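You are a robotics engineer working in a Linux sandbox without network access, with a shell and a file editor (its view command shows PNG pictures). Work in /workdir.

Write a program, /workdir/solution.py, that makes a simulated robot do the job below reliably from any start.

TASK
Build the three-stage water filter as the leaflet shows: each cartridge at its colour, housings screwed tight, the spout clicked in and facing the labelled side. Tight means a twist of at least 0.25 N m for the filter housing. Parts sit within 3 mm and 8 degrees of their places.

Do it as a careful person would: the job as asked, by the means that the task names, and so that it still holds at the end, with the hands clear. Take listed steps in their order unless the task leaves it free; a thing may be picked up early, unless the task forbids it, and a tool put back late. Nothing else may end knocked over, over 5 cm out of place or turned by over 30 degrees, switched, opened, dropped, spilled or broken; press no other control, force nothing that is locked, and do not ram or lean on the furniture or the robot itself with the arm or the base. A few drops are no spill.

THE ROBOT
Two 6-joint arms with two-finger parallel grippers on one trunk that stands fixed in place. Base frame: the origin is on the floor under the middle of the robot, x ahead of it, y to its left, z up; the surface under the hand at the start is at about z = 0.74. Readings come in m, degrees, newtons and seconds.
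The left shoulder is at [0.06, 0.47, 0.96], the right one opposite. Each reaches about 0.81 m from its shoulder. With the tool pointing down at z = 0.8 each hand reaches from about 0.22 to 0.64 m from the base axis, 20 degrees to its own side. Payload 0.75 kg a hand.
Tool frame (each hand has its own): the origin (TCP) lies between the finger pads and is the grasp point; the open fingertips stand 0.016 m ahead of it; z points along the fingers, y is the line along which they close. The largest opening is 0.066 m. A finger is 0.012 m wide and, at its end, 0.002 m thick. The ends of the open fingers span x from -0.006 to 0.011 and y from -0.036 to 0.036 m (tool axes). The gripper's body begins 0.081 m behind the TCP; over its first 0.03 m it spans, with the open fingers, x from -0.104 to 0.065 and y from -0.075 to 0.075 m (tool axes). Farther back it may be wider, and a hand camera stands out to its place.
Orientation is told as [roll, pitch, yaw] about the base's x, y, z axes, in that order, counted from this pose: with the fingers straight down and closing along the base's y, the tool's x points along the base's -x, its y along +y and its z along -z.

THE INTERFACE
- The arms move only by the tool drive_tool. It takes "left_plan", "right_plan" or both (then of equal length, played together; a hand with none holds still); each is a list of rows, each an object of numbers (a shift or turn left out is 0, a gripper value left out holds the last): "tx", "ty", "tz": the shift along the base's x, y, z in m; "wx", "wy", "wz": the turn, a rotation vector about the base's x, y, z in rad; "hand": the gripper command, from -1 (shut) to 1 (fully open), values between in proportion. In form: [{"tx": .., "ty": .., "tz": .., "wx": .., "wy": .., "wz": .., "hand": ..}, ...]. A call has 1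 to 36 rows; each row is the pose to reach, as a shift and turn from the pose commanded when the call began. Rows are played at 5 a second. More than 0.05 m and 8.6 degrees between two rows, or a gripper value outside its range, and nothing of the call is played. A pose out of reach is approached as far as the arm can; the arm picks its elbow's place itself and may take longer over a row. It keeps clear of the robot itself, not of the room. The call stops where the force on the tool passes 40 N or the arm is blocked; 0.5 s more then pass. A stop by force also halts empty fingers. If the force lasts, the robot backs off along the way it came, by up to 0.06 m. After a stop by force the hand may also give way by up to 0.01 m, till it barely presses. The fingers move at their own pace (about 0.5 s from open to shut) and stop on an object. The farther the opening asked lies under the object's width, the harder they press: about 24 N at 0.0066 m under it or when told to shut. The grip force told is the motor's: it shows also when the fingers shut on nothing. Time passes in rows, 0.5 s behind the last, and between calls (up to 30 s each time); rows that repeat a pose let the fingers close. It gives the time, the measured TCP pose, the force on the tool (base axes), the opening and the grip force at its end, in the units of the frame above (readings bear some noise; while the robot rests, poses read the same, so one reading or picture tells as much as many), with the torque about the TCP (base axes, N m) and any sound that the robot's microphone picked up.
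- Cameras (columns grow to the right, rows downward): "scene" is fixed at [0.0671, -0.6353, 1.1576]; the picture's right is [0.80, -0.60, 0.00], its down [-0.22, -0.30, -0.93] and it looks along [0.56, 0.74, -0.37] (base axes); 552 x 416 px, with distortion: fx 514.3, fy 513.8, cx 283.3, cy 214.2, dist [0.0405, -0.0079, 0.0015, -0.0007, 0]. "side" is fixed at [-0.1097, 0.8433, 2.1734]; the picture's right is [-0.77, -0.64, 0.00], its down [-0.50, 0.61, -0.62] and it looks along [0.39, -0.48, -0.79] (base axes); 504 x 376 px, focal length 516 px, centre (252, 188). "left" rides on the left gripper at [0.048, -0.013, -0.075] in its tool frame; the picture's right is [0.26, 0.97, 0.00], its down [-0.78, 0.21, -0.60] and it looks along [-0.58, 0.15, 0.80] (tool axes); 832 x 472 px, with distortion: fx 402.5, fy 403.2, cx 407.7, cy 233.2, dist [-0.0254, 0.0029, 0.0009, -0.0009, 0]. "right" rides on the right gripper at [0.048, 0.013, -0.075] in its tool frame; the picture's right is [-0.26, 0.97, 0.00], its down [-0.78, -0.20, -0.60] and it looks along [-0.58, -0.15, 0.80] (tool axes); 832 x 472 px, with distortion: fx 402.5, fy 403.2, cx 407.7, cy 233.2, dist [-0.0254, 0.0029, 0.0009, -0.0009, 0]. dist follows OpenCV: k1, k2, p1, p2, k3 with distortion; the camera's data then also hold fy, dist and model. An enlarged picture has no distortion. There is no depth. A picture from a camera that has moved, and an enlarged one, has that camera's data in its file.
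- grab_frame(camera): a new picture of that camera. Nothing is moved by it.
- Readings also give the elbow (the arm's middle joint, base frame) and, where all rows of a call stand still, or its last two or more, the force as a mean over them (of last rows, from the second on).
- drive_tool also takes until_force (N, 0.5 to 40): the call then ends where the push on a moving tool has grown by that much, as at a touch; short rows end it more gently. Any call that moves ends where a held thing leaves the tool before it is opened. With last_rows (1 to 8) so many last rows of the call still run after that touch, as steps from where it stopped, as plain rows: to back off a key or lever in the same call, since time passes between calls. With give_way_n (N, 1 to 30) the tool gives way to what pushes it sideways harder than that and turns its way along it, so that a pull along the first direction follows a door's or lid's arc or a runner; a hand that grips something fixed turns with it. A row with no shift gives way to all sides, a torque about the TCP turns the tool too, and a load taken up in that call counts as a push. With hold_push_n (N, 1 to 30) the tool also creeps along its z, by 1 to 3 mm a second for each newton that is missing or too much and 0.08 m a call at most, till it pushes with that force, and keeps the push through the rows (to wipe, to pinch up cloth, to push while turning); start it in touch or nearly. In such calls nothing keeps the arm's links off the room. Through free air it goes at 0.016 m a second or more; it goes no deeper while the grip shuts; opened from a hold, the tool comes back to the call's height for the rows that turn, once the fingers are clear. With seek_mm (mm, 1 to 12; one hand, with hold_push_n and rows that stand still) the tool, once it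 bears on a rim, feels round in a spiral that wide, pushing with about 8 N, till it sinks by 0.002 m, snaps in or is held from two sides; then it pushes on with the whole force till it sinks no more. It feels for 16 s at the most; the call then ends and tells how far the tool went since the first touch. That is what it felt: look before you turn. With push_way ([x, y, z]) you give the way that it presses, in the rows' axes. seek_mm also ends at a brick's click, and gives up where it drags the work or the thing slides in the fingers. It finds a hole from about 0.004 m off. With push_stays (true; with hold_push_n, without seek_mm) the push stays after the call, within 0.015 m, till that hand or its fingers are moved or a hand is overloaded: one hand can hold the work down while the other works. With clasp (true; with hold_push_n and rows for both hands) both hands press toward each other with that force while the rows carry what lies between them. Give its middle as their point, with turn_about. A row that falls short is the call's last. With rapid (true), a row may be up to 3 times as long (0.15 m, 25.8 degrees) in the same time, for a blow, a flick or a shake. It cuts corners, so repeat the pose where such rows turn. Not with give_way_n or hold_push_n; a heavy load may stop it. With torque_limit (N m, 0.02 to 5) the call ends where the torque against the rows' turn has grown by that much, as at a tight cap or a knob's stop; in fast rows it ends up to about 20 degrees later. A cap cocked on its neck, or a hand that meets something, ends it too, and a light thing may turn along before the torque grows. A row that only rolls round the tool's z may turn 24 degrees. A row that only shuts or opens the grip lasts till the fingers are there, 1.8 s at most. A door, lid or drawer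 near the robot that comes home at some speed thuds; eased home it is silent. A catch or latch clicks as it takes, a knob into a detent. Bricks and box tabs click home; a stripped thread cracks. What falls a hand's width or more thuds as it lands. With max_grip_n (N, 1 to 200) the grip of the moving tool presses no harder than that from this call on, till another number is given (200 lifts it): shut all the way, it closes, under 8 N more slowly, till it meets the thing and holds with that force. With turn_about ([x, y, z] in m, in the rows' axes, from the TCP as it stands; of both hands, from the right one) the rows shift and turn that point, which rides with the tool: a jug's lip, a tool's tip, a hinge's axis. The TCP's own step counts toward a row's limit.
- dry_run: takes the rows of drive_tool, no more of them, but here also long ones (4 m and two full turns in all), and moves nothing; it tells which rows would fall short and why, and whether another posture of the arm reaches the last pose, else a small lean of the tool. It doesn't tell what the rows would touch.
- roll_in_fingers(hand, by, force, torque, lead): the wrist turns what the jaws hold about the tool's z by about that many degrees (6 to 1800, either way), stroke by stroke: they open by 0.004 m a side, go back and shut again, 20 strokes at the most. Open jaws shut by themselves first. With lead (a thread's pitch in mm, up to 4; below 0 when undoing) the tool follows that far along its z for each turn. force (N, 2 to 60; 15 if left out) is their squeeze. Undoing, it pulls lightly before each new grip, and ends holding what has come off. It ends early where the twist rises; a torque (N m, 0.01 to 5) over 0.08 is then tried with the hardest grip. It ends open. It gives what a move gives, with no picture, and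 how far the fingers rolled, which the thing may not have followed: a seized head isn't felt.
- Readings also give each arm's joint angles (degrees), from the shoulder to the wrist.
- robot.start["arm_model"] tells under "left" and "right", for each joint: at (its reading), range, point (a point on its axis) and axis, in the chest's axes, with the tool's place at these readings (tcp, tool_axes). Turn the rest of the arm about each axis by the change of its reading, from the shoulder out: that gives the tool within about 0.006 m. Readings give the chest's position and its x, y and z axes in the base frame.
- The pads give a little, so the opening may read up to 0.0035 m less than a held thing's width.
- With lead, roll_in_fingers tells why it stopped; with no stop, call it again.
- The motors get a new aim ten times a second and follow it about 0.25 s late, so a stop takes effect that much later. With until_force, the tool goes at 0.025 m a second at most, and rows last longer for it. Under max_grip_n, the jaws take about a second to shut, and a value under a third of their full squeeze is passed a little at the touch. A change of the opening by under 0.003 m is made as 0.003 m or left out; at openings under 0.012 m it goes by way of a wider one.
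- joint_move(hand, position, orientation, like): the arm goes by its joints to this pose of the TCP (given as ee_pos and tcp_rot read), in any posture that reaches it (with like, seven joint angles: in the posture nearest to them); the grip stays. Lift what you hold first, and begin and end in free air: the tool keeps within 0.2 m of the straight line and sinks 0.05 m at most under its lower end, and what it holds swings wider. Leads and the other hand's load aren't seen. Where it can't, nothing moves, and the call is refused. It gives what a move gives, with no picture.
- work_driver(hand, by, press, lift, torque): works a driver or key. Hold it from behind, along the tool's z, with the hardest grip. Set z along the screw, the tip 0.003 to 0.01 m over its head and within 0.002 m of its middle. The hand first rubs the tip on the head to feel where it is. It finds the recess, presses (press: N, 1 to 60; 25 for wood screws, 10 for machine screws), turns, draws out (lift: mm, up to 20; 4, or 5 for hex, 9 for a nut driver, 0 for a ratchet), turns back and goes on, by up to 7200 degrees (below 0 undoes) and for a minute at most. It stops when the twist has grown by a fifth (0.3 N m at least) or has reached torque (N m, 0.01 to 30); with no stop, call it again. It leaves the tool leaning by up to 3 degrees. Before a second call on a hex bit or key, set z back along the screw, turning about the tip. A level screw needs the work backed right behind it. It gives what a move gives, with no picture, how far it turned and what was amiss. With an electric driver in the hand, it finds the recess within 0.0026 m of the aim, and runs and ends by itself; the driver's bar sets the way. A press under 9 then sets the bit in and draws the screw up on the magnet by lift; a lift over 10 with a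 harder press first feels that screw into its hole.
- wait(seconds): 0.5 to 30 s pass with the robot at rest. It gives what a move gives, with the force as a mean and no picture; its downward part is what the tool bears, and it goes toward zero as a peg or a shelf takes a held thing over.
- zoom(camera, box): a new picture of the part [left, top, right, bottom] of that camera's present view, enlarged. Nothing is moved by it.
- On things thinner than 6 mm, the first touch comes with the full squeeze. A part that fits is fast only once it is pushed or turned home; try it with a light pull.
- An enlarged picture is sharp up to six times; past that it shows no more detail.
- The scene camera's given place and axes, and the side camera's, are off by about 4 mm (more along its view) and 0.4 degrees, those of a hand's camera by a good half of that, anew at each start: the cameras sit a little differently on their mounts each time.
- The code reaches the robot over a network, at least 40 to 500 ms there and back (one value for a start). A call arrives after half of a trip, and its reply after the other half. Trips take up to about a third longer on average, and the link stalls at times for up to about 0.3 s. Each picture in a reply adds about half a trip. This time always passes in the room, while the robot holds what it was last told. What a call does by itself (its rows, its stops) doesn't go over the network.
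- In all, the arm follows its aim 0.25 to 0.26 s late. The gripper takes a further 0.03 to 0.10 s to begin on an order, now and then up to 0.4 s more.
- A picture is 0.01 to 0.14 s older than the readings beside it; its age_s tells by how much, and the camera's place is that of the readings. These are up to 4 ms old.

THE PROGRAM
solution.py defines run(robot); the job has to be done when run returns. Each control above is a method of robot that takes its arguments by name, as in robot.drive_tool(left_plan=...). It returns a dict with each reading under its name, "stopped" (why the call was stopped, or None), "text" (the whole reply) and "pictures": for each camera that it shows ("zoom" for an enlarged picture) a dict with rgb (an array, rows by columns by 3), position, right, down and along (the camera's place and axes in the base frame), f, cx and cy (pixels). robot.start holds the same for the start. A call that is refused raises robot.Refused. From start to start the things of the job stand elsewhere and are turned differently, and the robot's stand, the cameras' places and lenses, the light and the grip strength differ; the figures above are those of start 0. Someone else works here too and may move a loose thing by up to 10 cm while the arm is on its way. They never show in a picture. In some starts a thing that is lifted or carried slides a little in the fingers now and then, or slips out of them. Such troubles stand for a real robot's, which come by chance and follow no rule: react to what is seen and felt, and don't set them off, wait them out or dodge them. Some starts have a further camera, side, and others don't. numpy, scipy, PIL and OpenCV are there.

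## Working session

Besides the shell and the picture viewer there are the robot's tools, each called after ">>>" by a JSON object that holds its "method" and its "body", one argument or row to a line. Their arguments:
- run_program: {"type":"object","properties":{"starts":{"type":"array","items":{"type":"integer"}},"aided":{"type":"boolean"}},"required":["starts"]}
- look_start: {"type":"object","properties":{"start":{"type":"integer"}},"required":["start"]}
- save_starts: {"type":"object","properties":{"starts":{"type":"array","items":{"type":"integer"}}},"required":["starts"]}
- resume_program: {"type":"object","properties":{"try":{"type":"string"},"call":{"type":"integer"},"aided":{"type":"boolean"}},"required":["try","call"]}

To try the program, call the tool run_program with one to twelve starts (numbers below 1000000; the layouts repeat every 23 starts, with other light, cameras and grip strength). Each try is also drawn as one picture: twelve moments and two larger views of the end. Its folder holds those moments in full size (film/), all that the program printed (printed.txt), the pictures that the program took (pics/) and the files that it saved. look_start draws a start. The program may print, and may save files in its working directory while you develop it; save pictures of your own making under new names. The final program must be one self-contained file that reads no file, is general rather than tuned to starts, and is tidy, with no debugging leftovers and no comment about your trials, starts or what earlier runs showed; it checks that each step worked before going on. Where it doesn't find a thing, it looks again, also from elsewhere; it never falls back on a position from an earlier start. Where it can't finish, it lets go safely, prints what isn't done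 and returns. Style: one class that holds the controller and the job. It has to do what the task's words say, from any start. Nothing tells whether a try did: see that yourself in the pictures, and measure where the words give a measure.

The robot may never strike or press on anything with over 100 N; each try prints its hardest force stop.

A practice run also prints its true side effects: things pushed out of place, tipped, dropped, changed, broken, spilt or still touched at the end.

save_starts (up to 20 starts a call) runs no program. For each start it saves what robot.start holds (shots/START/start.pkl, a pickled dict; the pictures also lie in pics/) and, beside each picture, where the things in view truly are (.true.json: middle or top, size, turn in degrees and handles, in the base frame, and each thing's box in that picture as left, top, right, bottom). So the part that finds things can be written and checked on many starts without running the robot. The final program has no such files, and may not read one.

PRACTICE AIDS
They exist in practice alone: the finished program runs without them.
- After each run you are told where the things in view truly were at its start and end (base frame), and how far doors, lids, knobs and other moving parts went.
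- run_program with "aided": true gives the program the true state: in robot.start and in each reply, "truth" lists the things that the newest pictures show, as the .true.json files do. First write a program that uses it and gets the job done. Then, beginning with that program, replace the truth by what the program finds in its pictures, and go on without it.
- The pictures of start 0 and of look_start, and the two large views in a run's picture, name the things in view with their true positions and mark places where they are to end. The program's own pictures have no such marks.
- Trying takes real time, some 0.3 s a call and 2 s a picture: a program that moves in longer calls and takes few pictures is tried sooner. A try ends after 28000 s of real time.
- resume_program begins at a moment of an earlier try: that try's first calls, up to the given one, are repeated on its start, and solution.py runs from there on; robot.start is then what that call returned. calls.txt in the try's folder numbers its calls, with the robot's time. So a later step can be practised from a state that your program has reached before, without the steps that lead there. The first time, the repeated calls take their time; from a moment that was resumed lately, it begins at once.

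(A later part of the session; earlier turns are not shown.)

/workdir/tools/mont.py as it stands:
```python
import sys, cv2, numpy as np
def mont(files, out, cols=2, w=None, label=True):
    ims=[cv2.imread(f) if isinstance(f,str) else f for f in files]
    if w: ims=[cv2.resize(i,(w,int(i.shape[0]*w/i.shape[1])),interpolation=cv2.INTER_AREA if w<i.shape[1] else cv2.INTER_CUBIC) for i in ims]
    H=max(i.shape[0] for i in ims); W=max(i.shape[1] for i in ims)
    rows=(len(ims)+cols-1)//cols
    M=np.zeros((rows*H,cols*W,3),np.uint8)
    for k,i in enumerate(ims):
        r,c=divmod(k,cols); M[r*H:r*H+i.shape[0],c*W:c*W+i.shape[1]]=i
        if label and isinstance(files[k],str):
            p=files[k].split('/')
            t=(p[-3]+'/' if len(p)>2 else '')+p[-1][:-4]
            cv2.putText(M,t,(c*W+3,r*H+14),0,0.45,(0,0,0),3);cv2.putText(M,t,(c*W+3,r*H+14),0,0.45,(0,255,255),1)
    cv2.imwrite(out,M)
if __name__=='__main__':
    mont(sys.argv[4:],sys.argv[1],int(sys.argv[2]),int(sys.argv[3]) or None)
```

View /workdir/tmp/a.png

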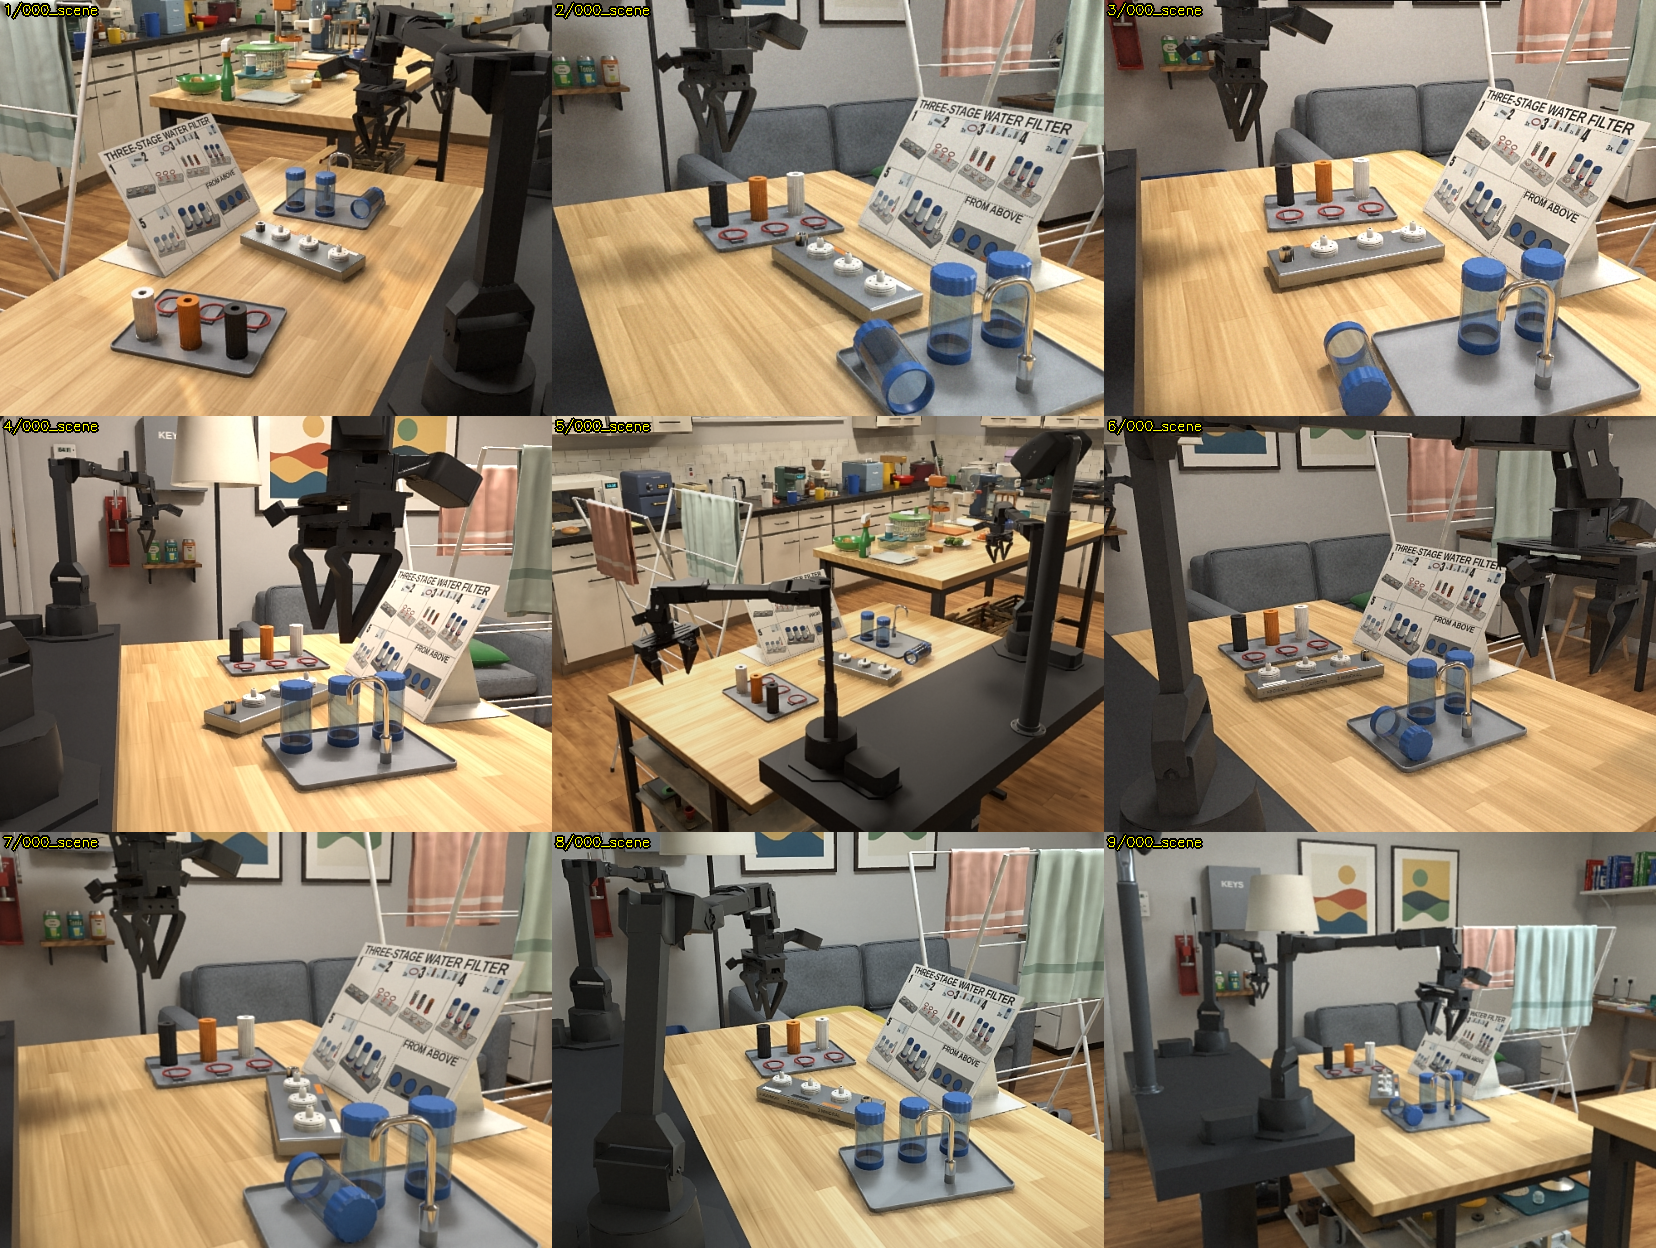

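View /workdir/tmp/b.png

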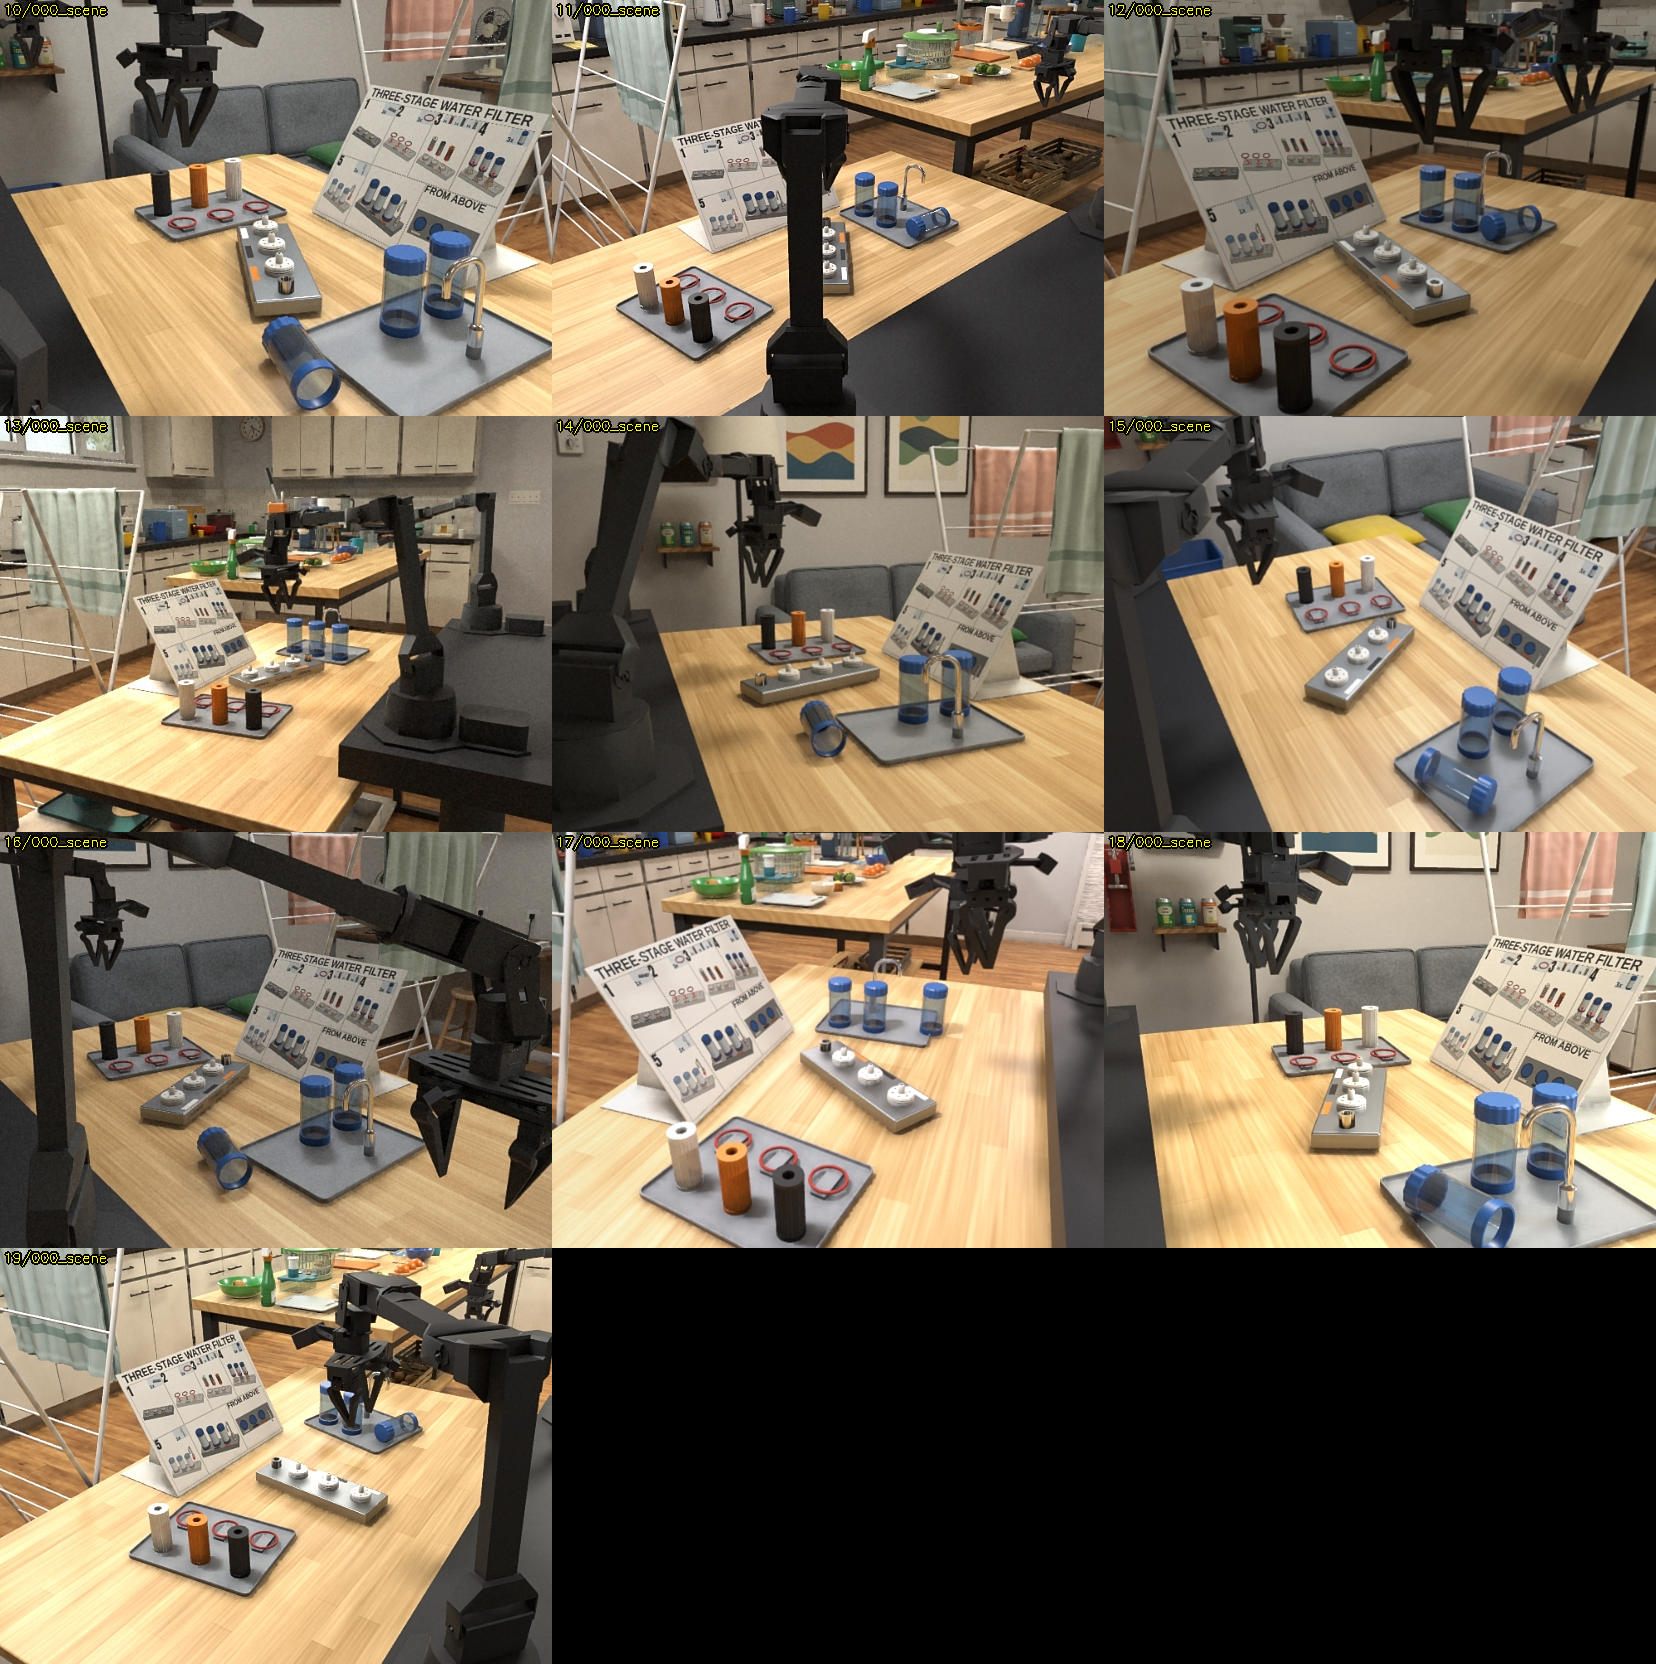

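```bash
cd /workdir; python3 tools/mont.py tmp/a.png 4 400 shots/{1,2,3,4,5,6,7,8,9,10,11,12}/pics/000_side.png; python3 tools/mont.py tmp/b.png 3 520 shots/{1,2,3,7,12,19}/pics/000_{left,right}.png
python3 - <<'E'
import pickle,numpy as np
np.set_printoptions(precision=3,suppress=True)
for s in range(20):
    st=pickle.load(open(f'/workdir/shots/{s}/start.pkl','rb'))
    p=st['pictures']
    print(s, st['left_ee_pos'],st['left_tcp_rot'],st['right_ee_pos'],st['right_tcp_rot'],st['chest position'], p['side']['position'], p['left']['f'],p['right']['f'],p['scene']['f'], p['left']['rgb'].shape)
print(st['arm_model'])
E
```

```text
0 [0.4297, 0.321, 0.9887] [0.4, 1.2, -0.2] [0.3473, -0.0562, 1.0062] [-1.0, 0.8, 0.4] [0.0001, 0.0001, 0.9601] [-0.11   0.843  2.173] 402.5 402.5 514.3 (472, 832, 3)
1 [0.2977, 0.1923, 1.0902] [0.9, 0.8, -0.1] [0.3651, -0.6643, 0.976] [0.8, 1.3, -0.2] [-0.0, 0.0003, 0.96] [ 0.108 -0.616  1.727] 402.5 402.5 568.7 (472, 832, 3)
2 [0.4531, 0.3294, 1.0058] [0.5, 1.0, -0.3] [0.3478, -0.0554, 1.0208] [-1.1, 0.8, 0.3] [0.0002, 0.0, 0.9601] [ 0.821 -0.636  1.389] 402.5 402.5 568.7 (472, 832, 3)
3 [0.3731, 0.1879, 1.017] [0.9, 1.0, -0.2] [0.3224, -0.1441, 1.0283] [-0.8, 0.7, 0.2] [0.0001, -0.0, 0.9598] [0.136 0.667 1.837] 402.5 402.5 529.2 (472, 832, 3)
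4 [0.2693, 0.7617, 1.0469] [-1.0, 0.8, 0.2] [0.37, -0.6594, 1.0475] [0.8, 1.4, -0.2] [0.0, -0.0, 0.9601] [ 0.195 -0.746  1.782] 402.5 402.5 568.7 (472, 832, 3)
5 [0.3194, 0.7241, 1.0588] [-1.1, 1.2, 0.1] [0.3332, -0.7101, 1.0808] [1.0, 1.3, -0.2] [0.0001, 0.0001, 0.96] [ 0.153 -0.823  1.727] 402.5 402.5 568.7 (472, 832, 3)
6 [0.2736, 0.7636, 1.044] [-1.2, 0.9, 0.1] [0.3682, -0.661, 1.0457] [0.9, 1.4, 0.0] [0.0, -0.0, 0.9601] [-0.02   0.948  2.1  ] 402.5 402.5 568.7 (472, 832, 3)
7 [0.3854, 0.3091, 1.0168] [0.5, 1.0, -0.1] [0.3402, -0.0937, 1.0233] [-1.0, 0.8, 0.2] [0.0001, 0.0002, 0.9601] [ 0.983 -0.533  1.387] 402.5 402.5 568.7 (472, 832, 3)
8 [0.2931, 0.7475, 1.0256] [-1.2, 1.1, 0.1] [0.3307, -0.1232, 1.0349] [-0.9, 0.8, 0.3] [0.0001, -0.0001, 0.9599] [-0.022  0.951  1.987] 402.5 402.5 568.7 (472, 832, 3)
9 [0.3121, 0.73, 1.0068] [-1.1, 1.1, 0.2] [0.3391, -0.7032, 1.0762] [0.9, 1.2, -0.2] [-0.0004, 0.0002, 0.96] [0.087 0.881 1.64 ] 402.5 402.5 568.7 (472, 832, 3)
10 [0.3123, 0.7302, 1.038] [-1.1, 1.2, 0.2] [0.3248, -0.1387, 1.0232] [-1.0, 0.8, 0.2] [0.0001, -0.0, 0.9599] [0.2   0.705 1.791] 402.5 402.5 562.2 (472, 832, 3)
11 [0.3602, 0.213, 1.0386] [0.7, 0.9, -0.1] [0.3742, -0.6522, 1.0444] [0.8, 1.3, -0.2] [-0.0001, -0.0, 0.96] [0.081 0.373 1.753] 402.5 402.5 568.7 (472, 832, 3)
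12 [0.362, 0.2795, 1.0499] [0.7, 1.0, -0.1] [0.3388, -0.0971, 1.0343] [-1.1, 0.8, 0.2] [-0.0001, 0.0, 0.9599] [ 0.898 -0.804  1.707] 402.5 402.5 557.9 (472, 832, 3)
13 [0.4388, 0.2884, 1.0165] [0.5, 1.1, 0.0] [0.3675, -0.66, 0.9883] [0.8, 1.3, -0.1] [-0.0002, 0.0001, 0.9598] [ 0.055 -0.95   1.922] 402.5 402.5 568.7 (472, 832, 3)
14 [0.4191, 0.2495, 1.0016] [0.7, 1.1, -0.2] [0.3477, -0.0511, 0.9961] [-1.0, 0.8, 0.5] [-0.0001, 0.0, 0.9598] [0.159 0.725 1.867] 402.5 402.5 568.7 (472, 832, 3)
15 [0.3134, 0.7306, 1.0623] [-1.0, 1.1, 0.3] [0.2698, -0.1043, 1.0618] [-1.1, 0.6, 0.2] [0.0, 0.0001, 0.96] [0.022 0.773 1.666] 402.5 402.5 486.4 (472, 832, 3)
16 [0.4654, 0.3755, 1.0005] [0.3, 1.1, -0.2] [0.3735, -0.6484, 0.9514] [0.7, 1.3, -0.2] [-0.0001, -0.0, 0.9599] [-0.091  0.732  1.845] 402.5 402.5 568.7 (472, 832, 3)
17 [0.3044, 0.1816, 1.0895] [0.8, 0.8, 0.0] [0.3437, -0.0764, 0.9958] [-1.0, 0.7, 0.4] [-0.0002, -0.0001, 0.9598] [ 0.177 -0.811  1.757] 402.5 402.5 479.1 (472, 832, 3)
18 [0.3743, 0.186, 0.9837] [0.9, 0.9, -0.1] [0.346, -0.0655, 1.0141] [-1.1, 0.8, 0.3] [-0.0, -0.0, 0.9602] [0.945 0.485 1.497] 402.5 402.5 559.5 (472, 832, 3)
19 [0.3574, 0.2173, 1.0577] [0.8, 0.9, -0.1] [0.4356, -0.7441, 0.9454] [1.1, 1.5, -0.3] [0.0001, -0.0002, 0.96] [ 0.132 -0.687  1.752] 402.5 402.5 568.7 (472, 832, 3)
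{'left': {'at': [40.36, 6.78, 0.0, 81.94, -0.05, 92.5, 40.18], 'range': [[-175.0, 175.0], [-104.0, 70.0], [0.0, 0.0], [2.0, 178.0], [-175.0, 175.0], [-105.0, 126.0], [-175.0, 175.0]], 'point': [[0.06, 0.47, -0.0481], [0.06, 0.47, 0.0], [0.06, 0.47, 0.0], [0.132, 0.4088, 0.2909], [0.2844, 0.2793, 0.2953], [0.3606, 0.2146, 0.2976], [0.3589, 0.2161, 0.1929]], 'axis': [[0.0, 0.0, -1.0], [0.6476, 0.762, 0.0], [0.0, 0.0, 0.0], [0.6476, 0.762, 0.0], [-0.7618, 0.6474, -0.0224], [0.6475, 0.762, 0.0008], [0.0156, -0.0144, 0.9998]], 'slides': [False, False, False, False, False, False, False], 'tcp': [0.3575, 0.2174, 0.0979], 'tool_axes': [[-0.9999, 0.0022, 0.0149], [0.0024, 0.9999, 0.0144], [-0.0148, 0.0144, -0.9998]]}, 'right': {'at': [-36.14, 24.53, 0.0, 77.65, -0.01, 79.77, -35.87], 'range': [[-175.0, 175.0], [-104.0, 70.0], [0.0, 0.0], [2.0, 178.0], [-175.0, 175.0], [-105.0, 126.0], [-175.0, 175.0]], 'point': [[0.06, -0.47, -0.048], [0.06, -0.47, 0.0], [0.06, -0.47, 0.0], [0.2043, -0.5754, 0.2482], [0.3622, -0.6907, 0.206], [0.4412, -0.7483, 0.1849], [0.4383, -0.7462, 0.0803]], 'axis': [[0.0, 0.0, 1.0], [0.5897, 0.8076, 0.0], [0.0, 0.0, 0.0], [0.5897, 0.8076, 0.0], [0.7895, -0.5764, -0.2109], [0.5897, 0.8076, -0.0003], [-0.0276, 0.0198, -0.9994]], 'slides': [False, False, False, False, False, False, False], 'tcp': [0.4357, -0.7444, -0.0147], 'tool_axes': [[-0.9996, 0.0052, 0.0269], [0.0057, 0.9998, 0.0197], [-0.0268, 0.0198, -0.9994]]}}
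```

View /workdir/tmp/a.png

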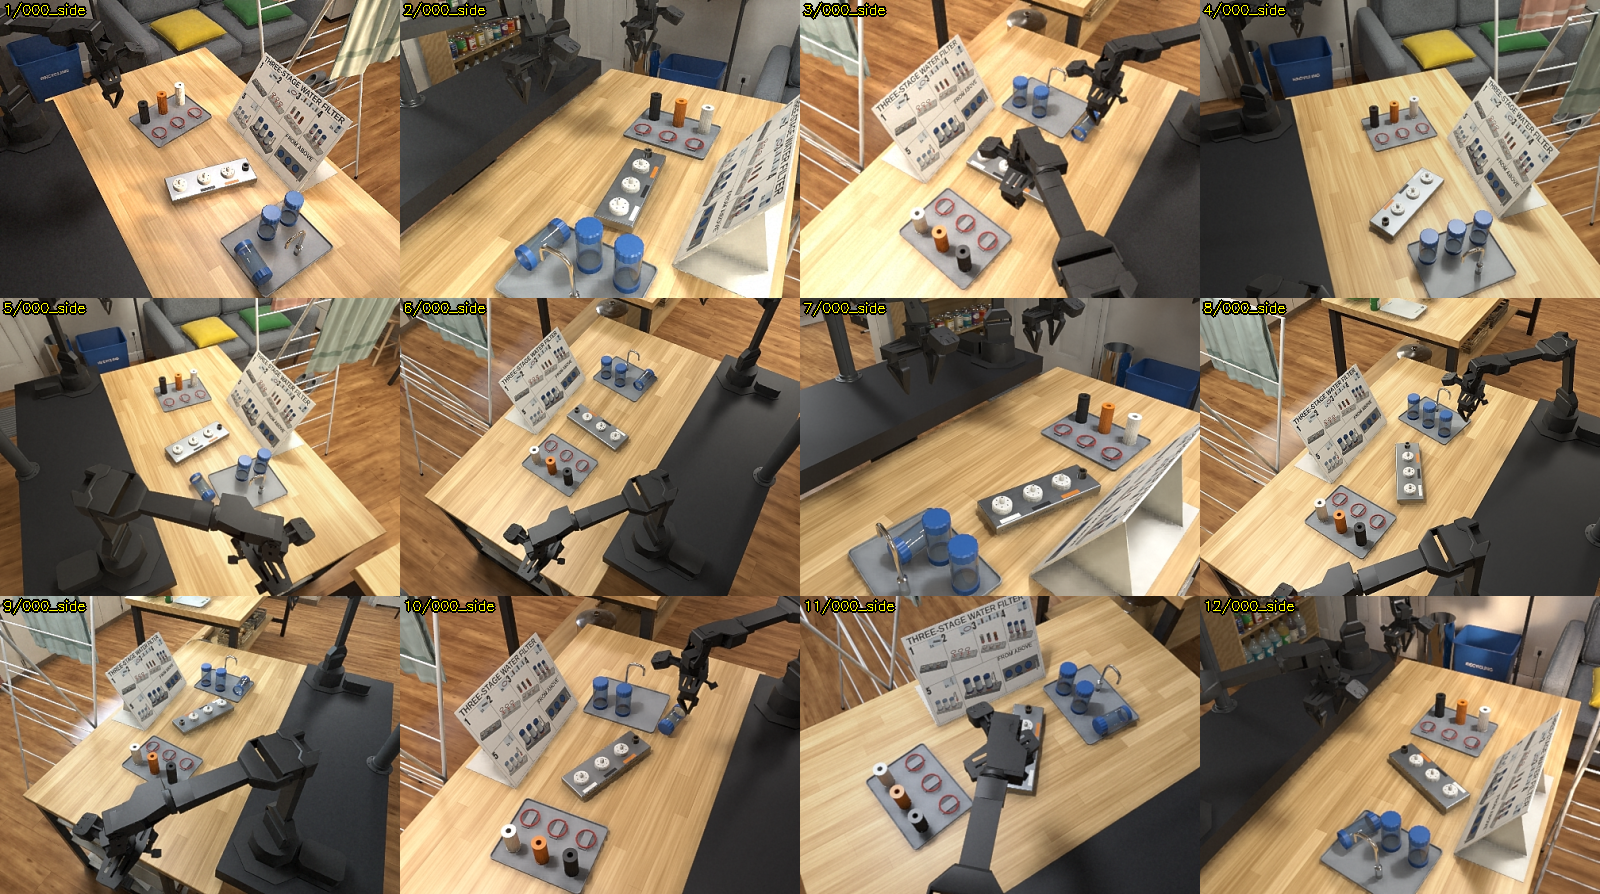

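View /workdir/tmp/b.png

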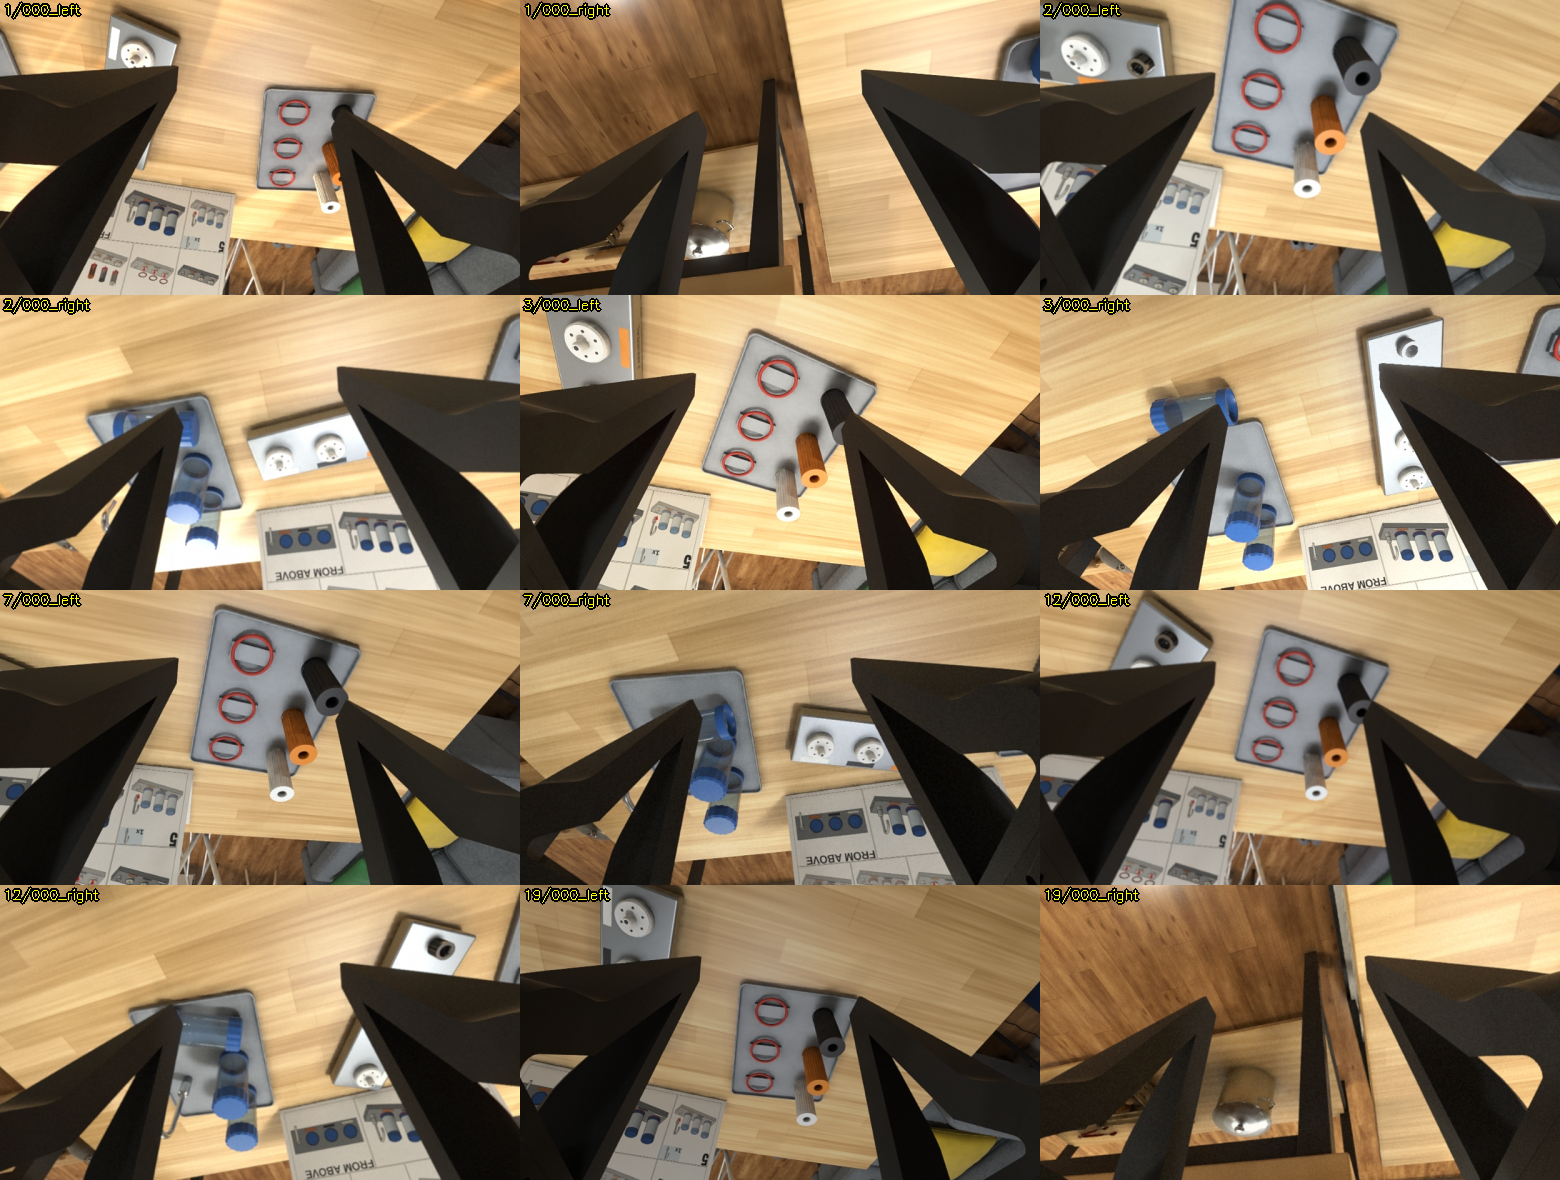

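```bash
cd /workdir; cat > solution.py <<'E'
import numpy as np, time, os, sys
def run(robot):
    print(os.getcwd(), sys.version, os.cpu_count(), os.listdir('.'))
    t=time.time()
    r=robot.drive_tool(right_plan=[dict(tx=0.02,ty=0.02,tz=-0.02),dict(tx=0.04,ty=0.04,tz=-0.04),dict(tx=0.06,ty=0.06,tz=-0.06)])
    print(r['text'], list(r), list(r['pictures']), time.time()-t)
    def short(r): print(r['t'],r['right_ee_pos'],r['right_tcp_rot'],r['right_contact_force'],r['right_ft_torque'],r['right_joint angles'],r['right_width'],r['stopped'],round(time.time()-t,1))
    r=robot.wait(seconds=1); print(r['text']); short(r)
    for k in ('tx','ty','tz'):
      for s in (1,-1):
        print(k,s)
        for i in range(6):
            r=robot.drive_tool(right_plan=[{k:0.001*s}]); short(r)
    r=robot.grab_frame(camera='right'); print(r['text'],list(r),time.time()-t)
    r=robot.dry_run(right_plan=[dict(tx=0.2,ty=0.2),dict(tx=0.4,ty=0.2)]); print(r)
    r=robot.dry_run(right_plan=[dict(tx=0.02,ty=0.02)]); print(r)
    r=robot.joint_move(hand='right',position=[0.45,0.0,0.9],orientation=[0,0,30]); print(r['text']); short(r)
    r=robot.grab_frame(camera='right')
    r=robot.zoom(camera='right',box=[300,0,600,170]); print({k:(v.shape if k=='rgb' else v) for k,v in r['pictures']['zoom'].items()})
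    r=robot.roll_in_fingers(hand='right',by=100,lead=3); print(r['text']); short(r)
E
```

```text
(no output)
```

>>> {"method": "run_program", "body": {
  "starts": [0],
  "aided": true
}}

```text
start 0: the program crashed; ended at 39 s after 42 calls; force stops 0; side effects: none; picture: runs/003_start0/film.png
truly, at the start (base frame, m): filter base middle [0.503, 0.04, 0.77], turned 151.0 degrees; sealing ring middle [0.477, 0.268, 0.753], turned -80.0 degrees; white filter cartridge middle [0.634, 0.392, 0.79], turned -80.0 degrees; sealing ring middle [0.564, 0.283, 0.753], turned -80.0 degrees; black filter cartridge middle [0.461, 0.361, 0.79], turned -80.0 degrees; sealing ring middle [0.651, 0.298, 0.753], turned -80.0 degrees; orange filter cartridge middle [0.548, 0.377, 0.79], turned -80.0 degrees; filter housing middle [0.346, -0.211, 0.768], turned -125.0 degrees; filter housing middle [0.575, -0.196, 0.801], turned -87.0 degrees; filter housing middle [0.663, -0.192, 0.801], turned -87.0 degrees; filter spout middle [0.579, -0.296, 0.818], turned -87.0 degrees; cartridge tray middle [0.556, 0.327, 0.747], turned -80.0 degrees; housing tray middle [0.577, -0.241, 0.751], turned -87.0 degrees
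truly, at the end (base frame, m): filter base middle [0.503, 0.04, 0.77], turned 151.0 degrees; sealing ring middle [0.477, 0.268, 0.753], turned -80.0 degrees; white filter cartridge middle [0.634, 0.392, 0.79], turned -80.0 degrees; sealing ring middle [0.564, 0.283, 0.753], turned -80.0 degrees; black filter cartridge middle [0.461, 0.361, 0.79], turned -80.0 degrees; sealing ring middle [0.651, 0.298, 0.753], turned -80.0 degrees; orange filter cartridge middle [0.548, 0.377, 0.79], turned -80.0 degrees; filter housing middle [0.346, -0.211, 0.768], turned -125.0 degrees; filter housing middle [0.575, -0.196, 0.801], turned -87.0 degrees; filter housing middle [0.663, -0.192, 0.801], turned -87.0 degrees; filter spout middle [0.579, -0.296, 0.818], turned -87.0 degrees; cartridge tray middle [0.556, 0.327, 0.747], turned -80.0 degrees; housing tray middle [0.577, -0.241, 0.751], turned -87.0 degrees
0.1, 0.061], 'yaw': 151.0, 'tilt': 0, 'foot_top_z': [0.74, 0.801]}, {'name': 'sealing ring', 'centre': [0.477, 0.268, 0.753], 'size': [0.057, 0.057, 0.005], 'yaw': -80.0, 'tilt': 0, 'foot_top_z': [0.751, 0.756]}, {'name': 'white filter cartridge', 'centre': [0.634, 0.392, 0.79], 'size': [0.037, 0.039, 0.092], 'yaw': -80.0, 'tilt': 0, 'foot_top_z': [0.744, 0.836]}, {'name': 'sealing ring', 'centre': [0.564, 0.283, 0.753], 'size': [0.057, 0.057, 0.005], 'yaw': -80.0, 'tilt': 0, 'foot_top_z': [0.751, 0.756]}, {'name': 'black filter cartridge', 'centre': [0.461, 0.361, 0.79], 'size': [0.037, 0.039, 0.092], 'yaw': -80.0, 'tilt': 0, 'foot_top_z': [0.744, 0.836]}, {'name': 'sealing ring', 'centre': [0.651, 0.298, 0.753], 'size': [0.057, 0.057, 0.005], 'yaw': -80.0, 'tilt': 0, 'foot_top_z': [0.751, 0.756]}, {'name': 'orange filter cartridge', 'centre': [0.548, 0.377, 0.79], 'size':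 [0.037, 0.039, 0.092], 'yaw': -80.0, 'tilt': 0, 'foot_top_z': [0.744, 0.836]}, {'name': 'filter housing', 'centre': [0.346, -0.211, 0.768], 'size': [0.056, 0.056, 0.115], 'yaw': -125.0, 'tilt': 90, 'foot_top_z': [0.739, 0.796]}, {'name': 'filter housing', 'centre': [0.575, -0.196, 0.801], 'size': [0.056, 0.056, 0.115], 'yaw': -87.0, 'tilt': 0, 'foot_top_z': [0.744, 0.859]}, {'name': 'filter housing', 'centre': [0.663, -0.192, 0.801], 'size': [0.056, 0.056, 0.115], 'yaw': -87.0, 'tilt': 0, 'foot_top_z': [0.744, 0.859]}, {'name': 'filter spout', 'centre': [0.579, -0.296, 0.818], 'size': [0.02, 0.078, 0.149], 'yaw': -87.0, 'tilt': 2, 'foot_top_z': [0.742, 0.894]}, {'name': 'cartridge tray', 'centre': [0.556, 0.327, 0.747], 'size': [0.21, 0.27, 0.014], 'yaw': -80.0, 'tilt': 0, 'foot_top_z': [0.74, 0.754]}, {'name': 'housing tray', 'centre': [0.577, -0.241, 0.751], 'size': [0.21, 0.27, 0.022], 'yaw': -87.0, 'tilt': 0, 'foot_top_z': [0.74, 0.762]}], 'pictures': {}}
Traceback (most recent call last):
  File "solution.py", line 17, in run
    r=robot.joint_move(hand='right',position=[0.45,0.0,0.9],orientation=[0,0,30]); print(r['text']); short(r)
Refused: it found no way there; nothing moved
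```

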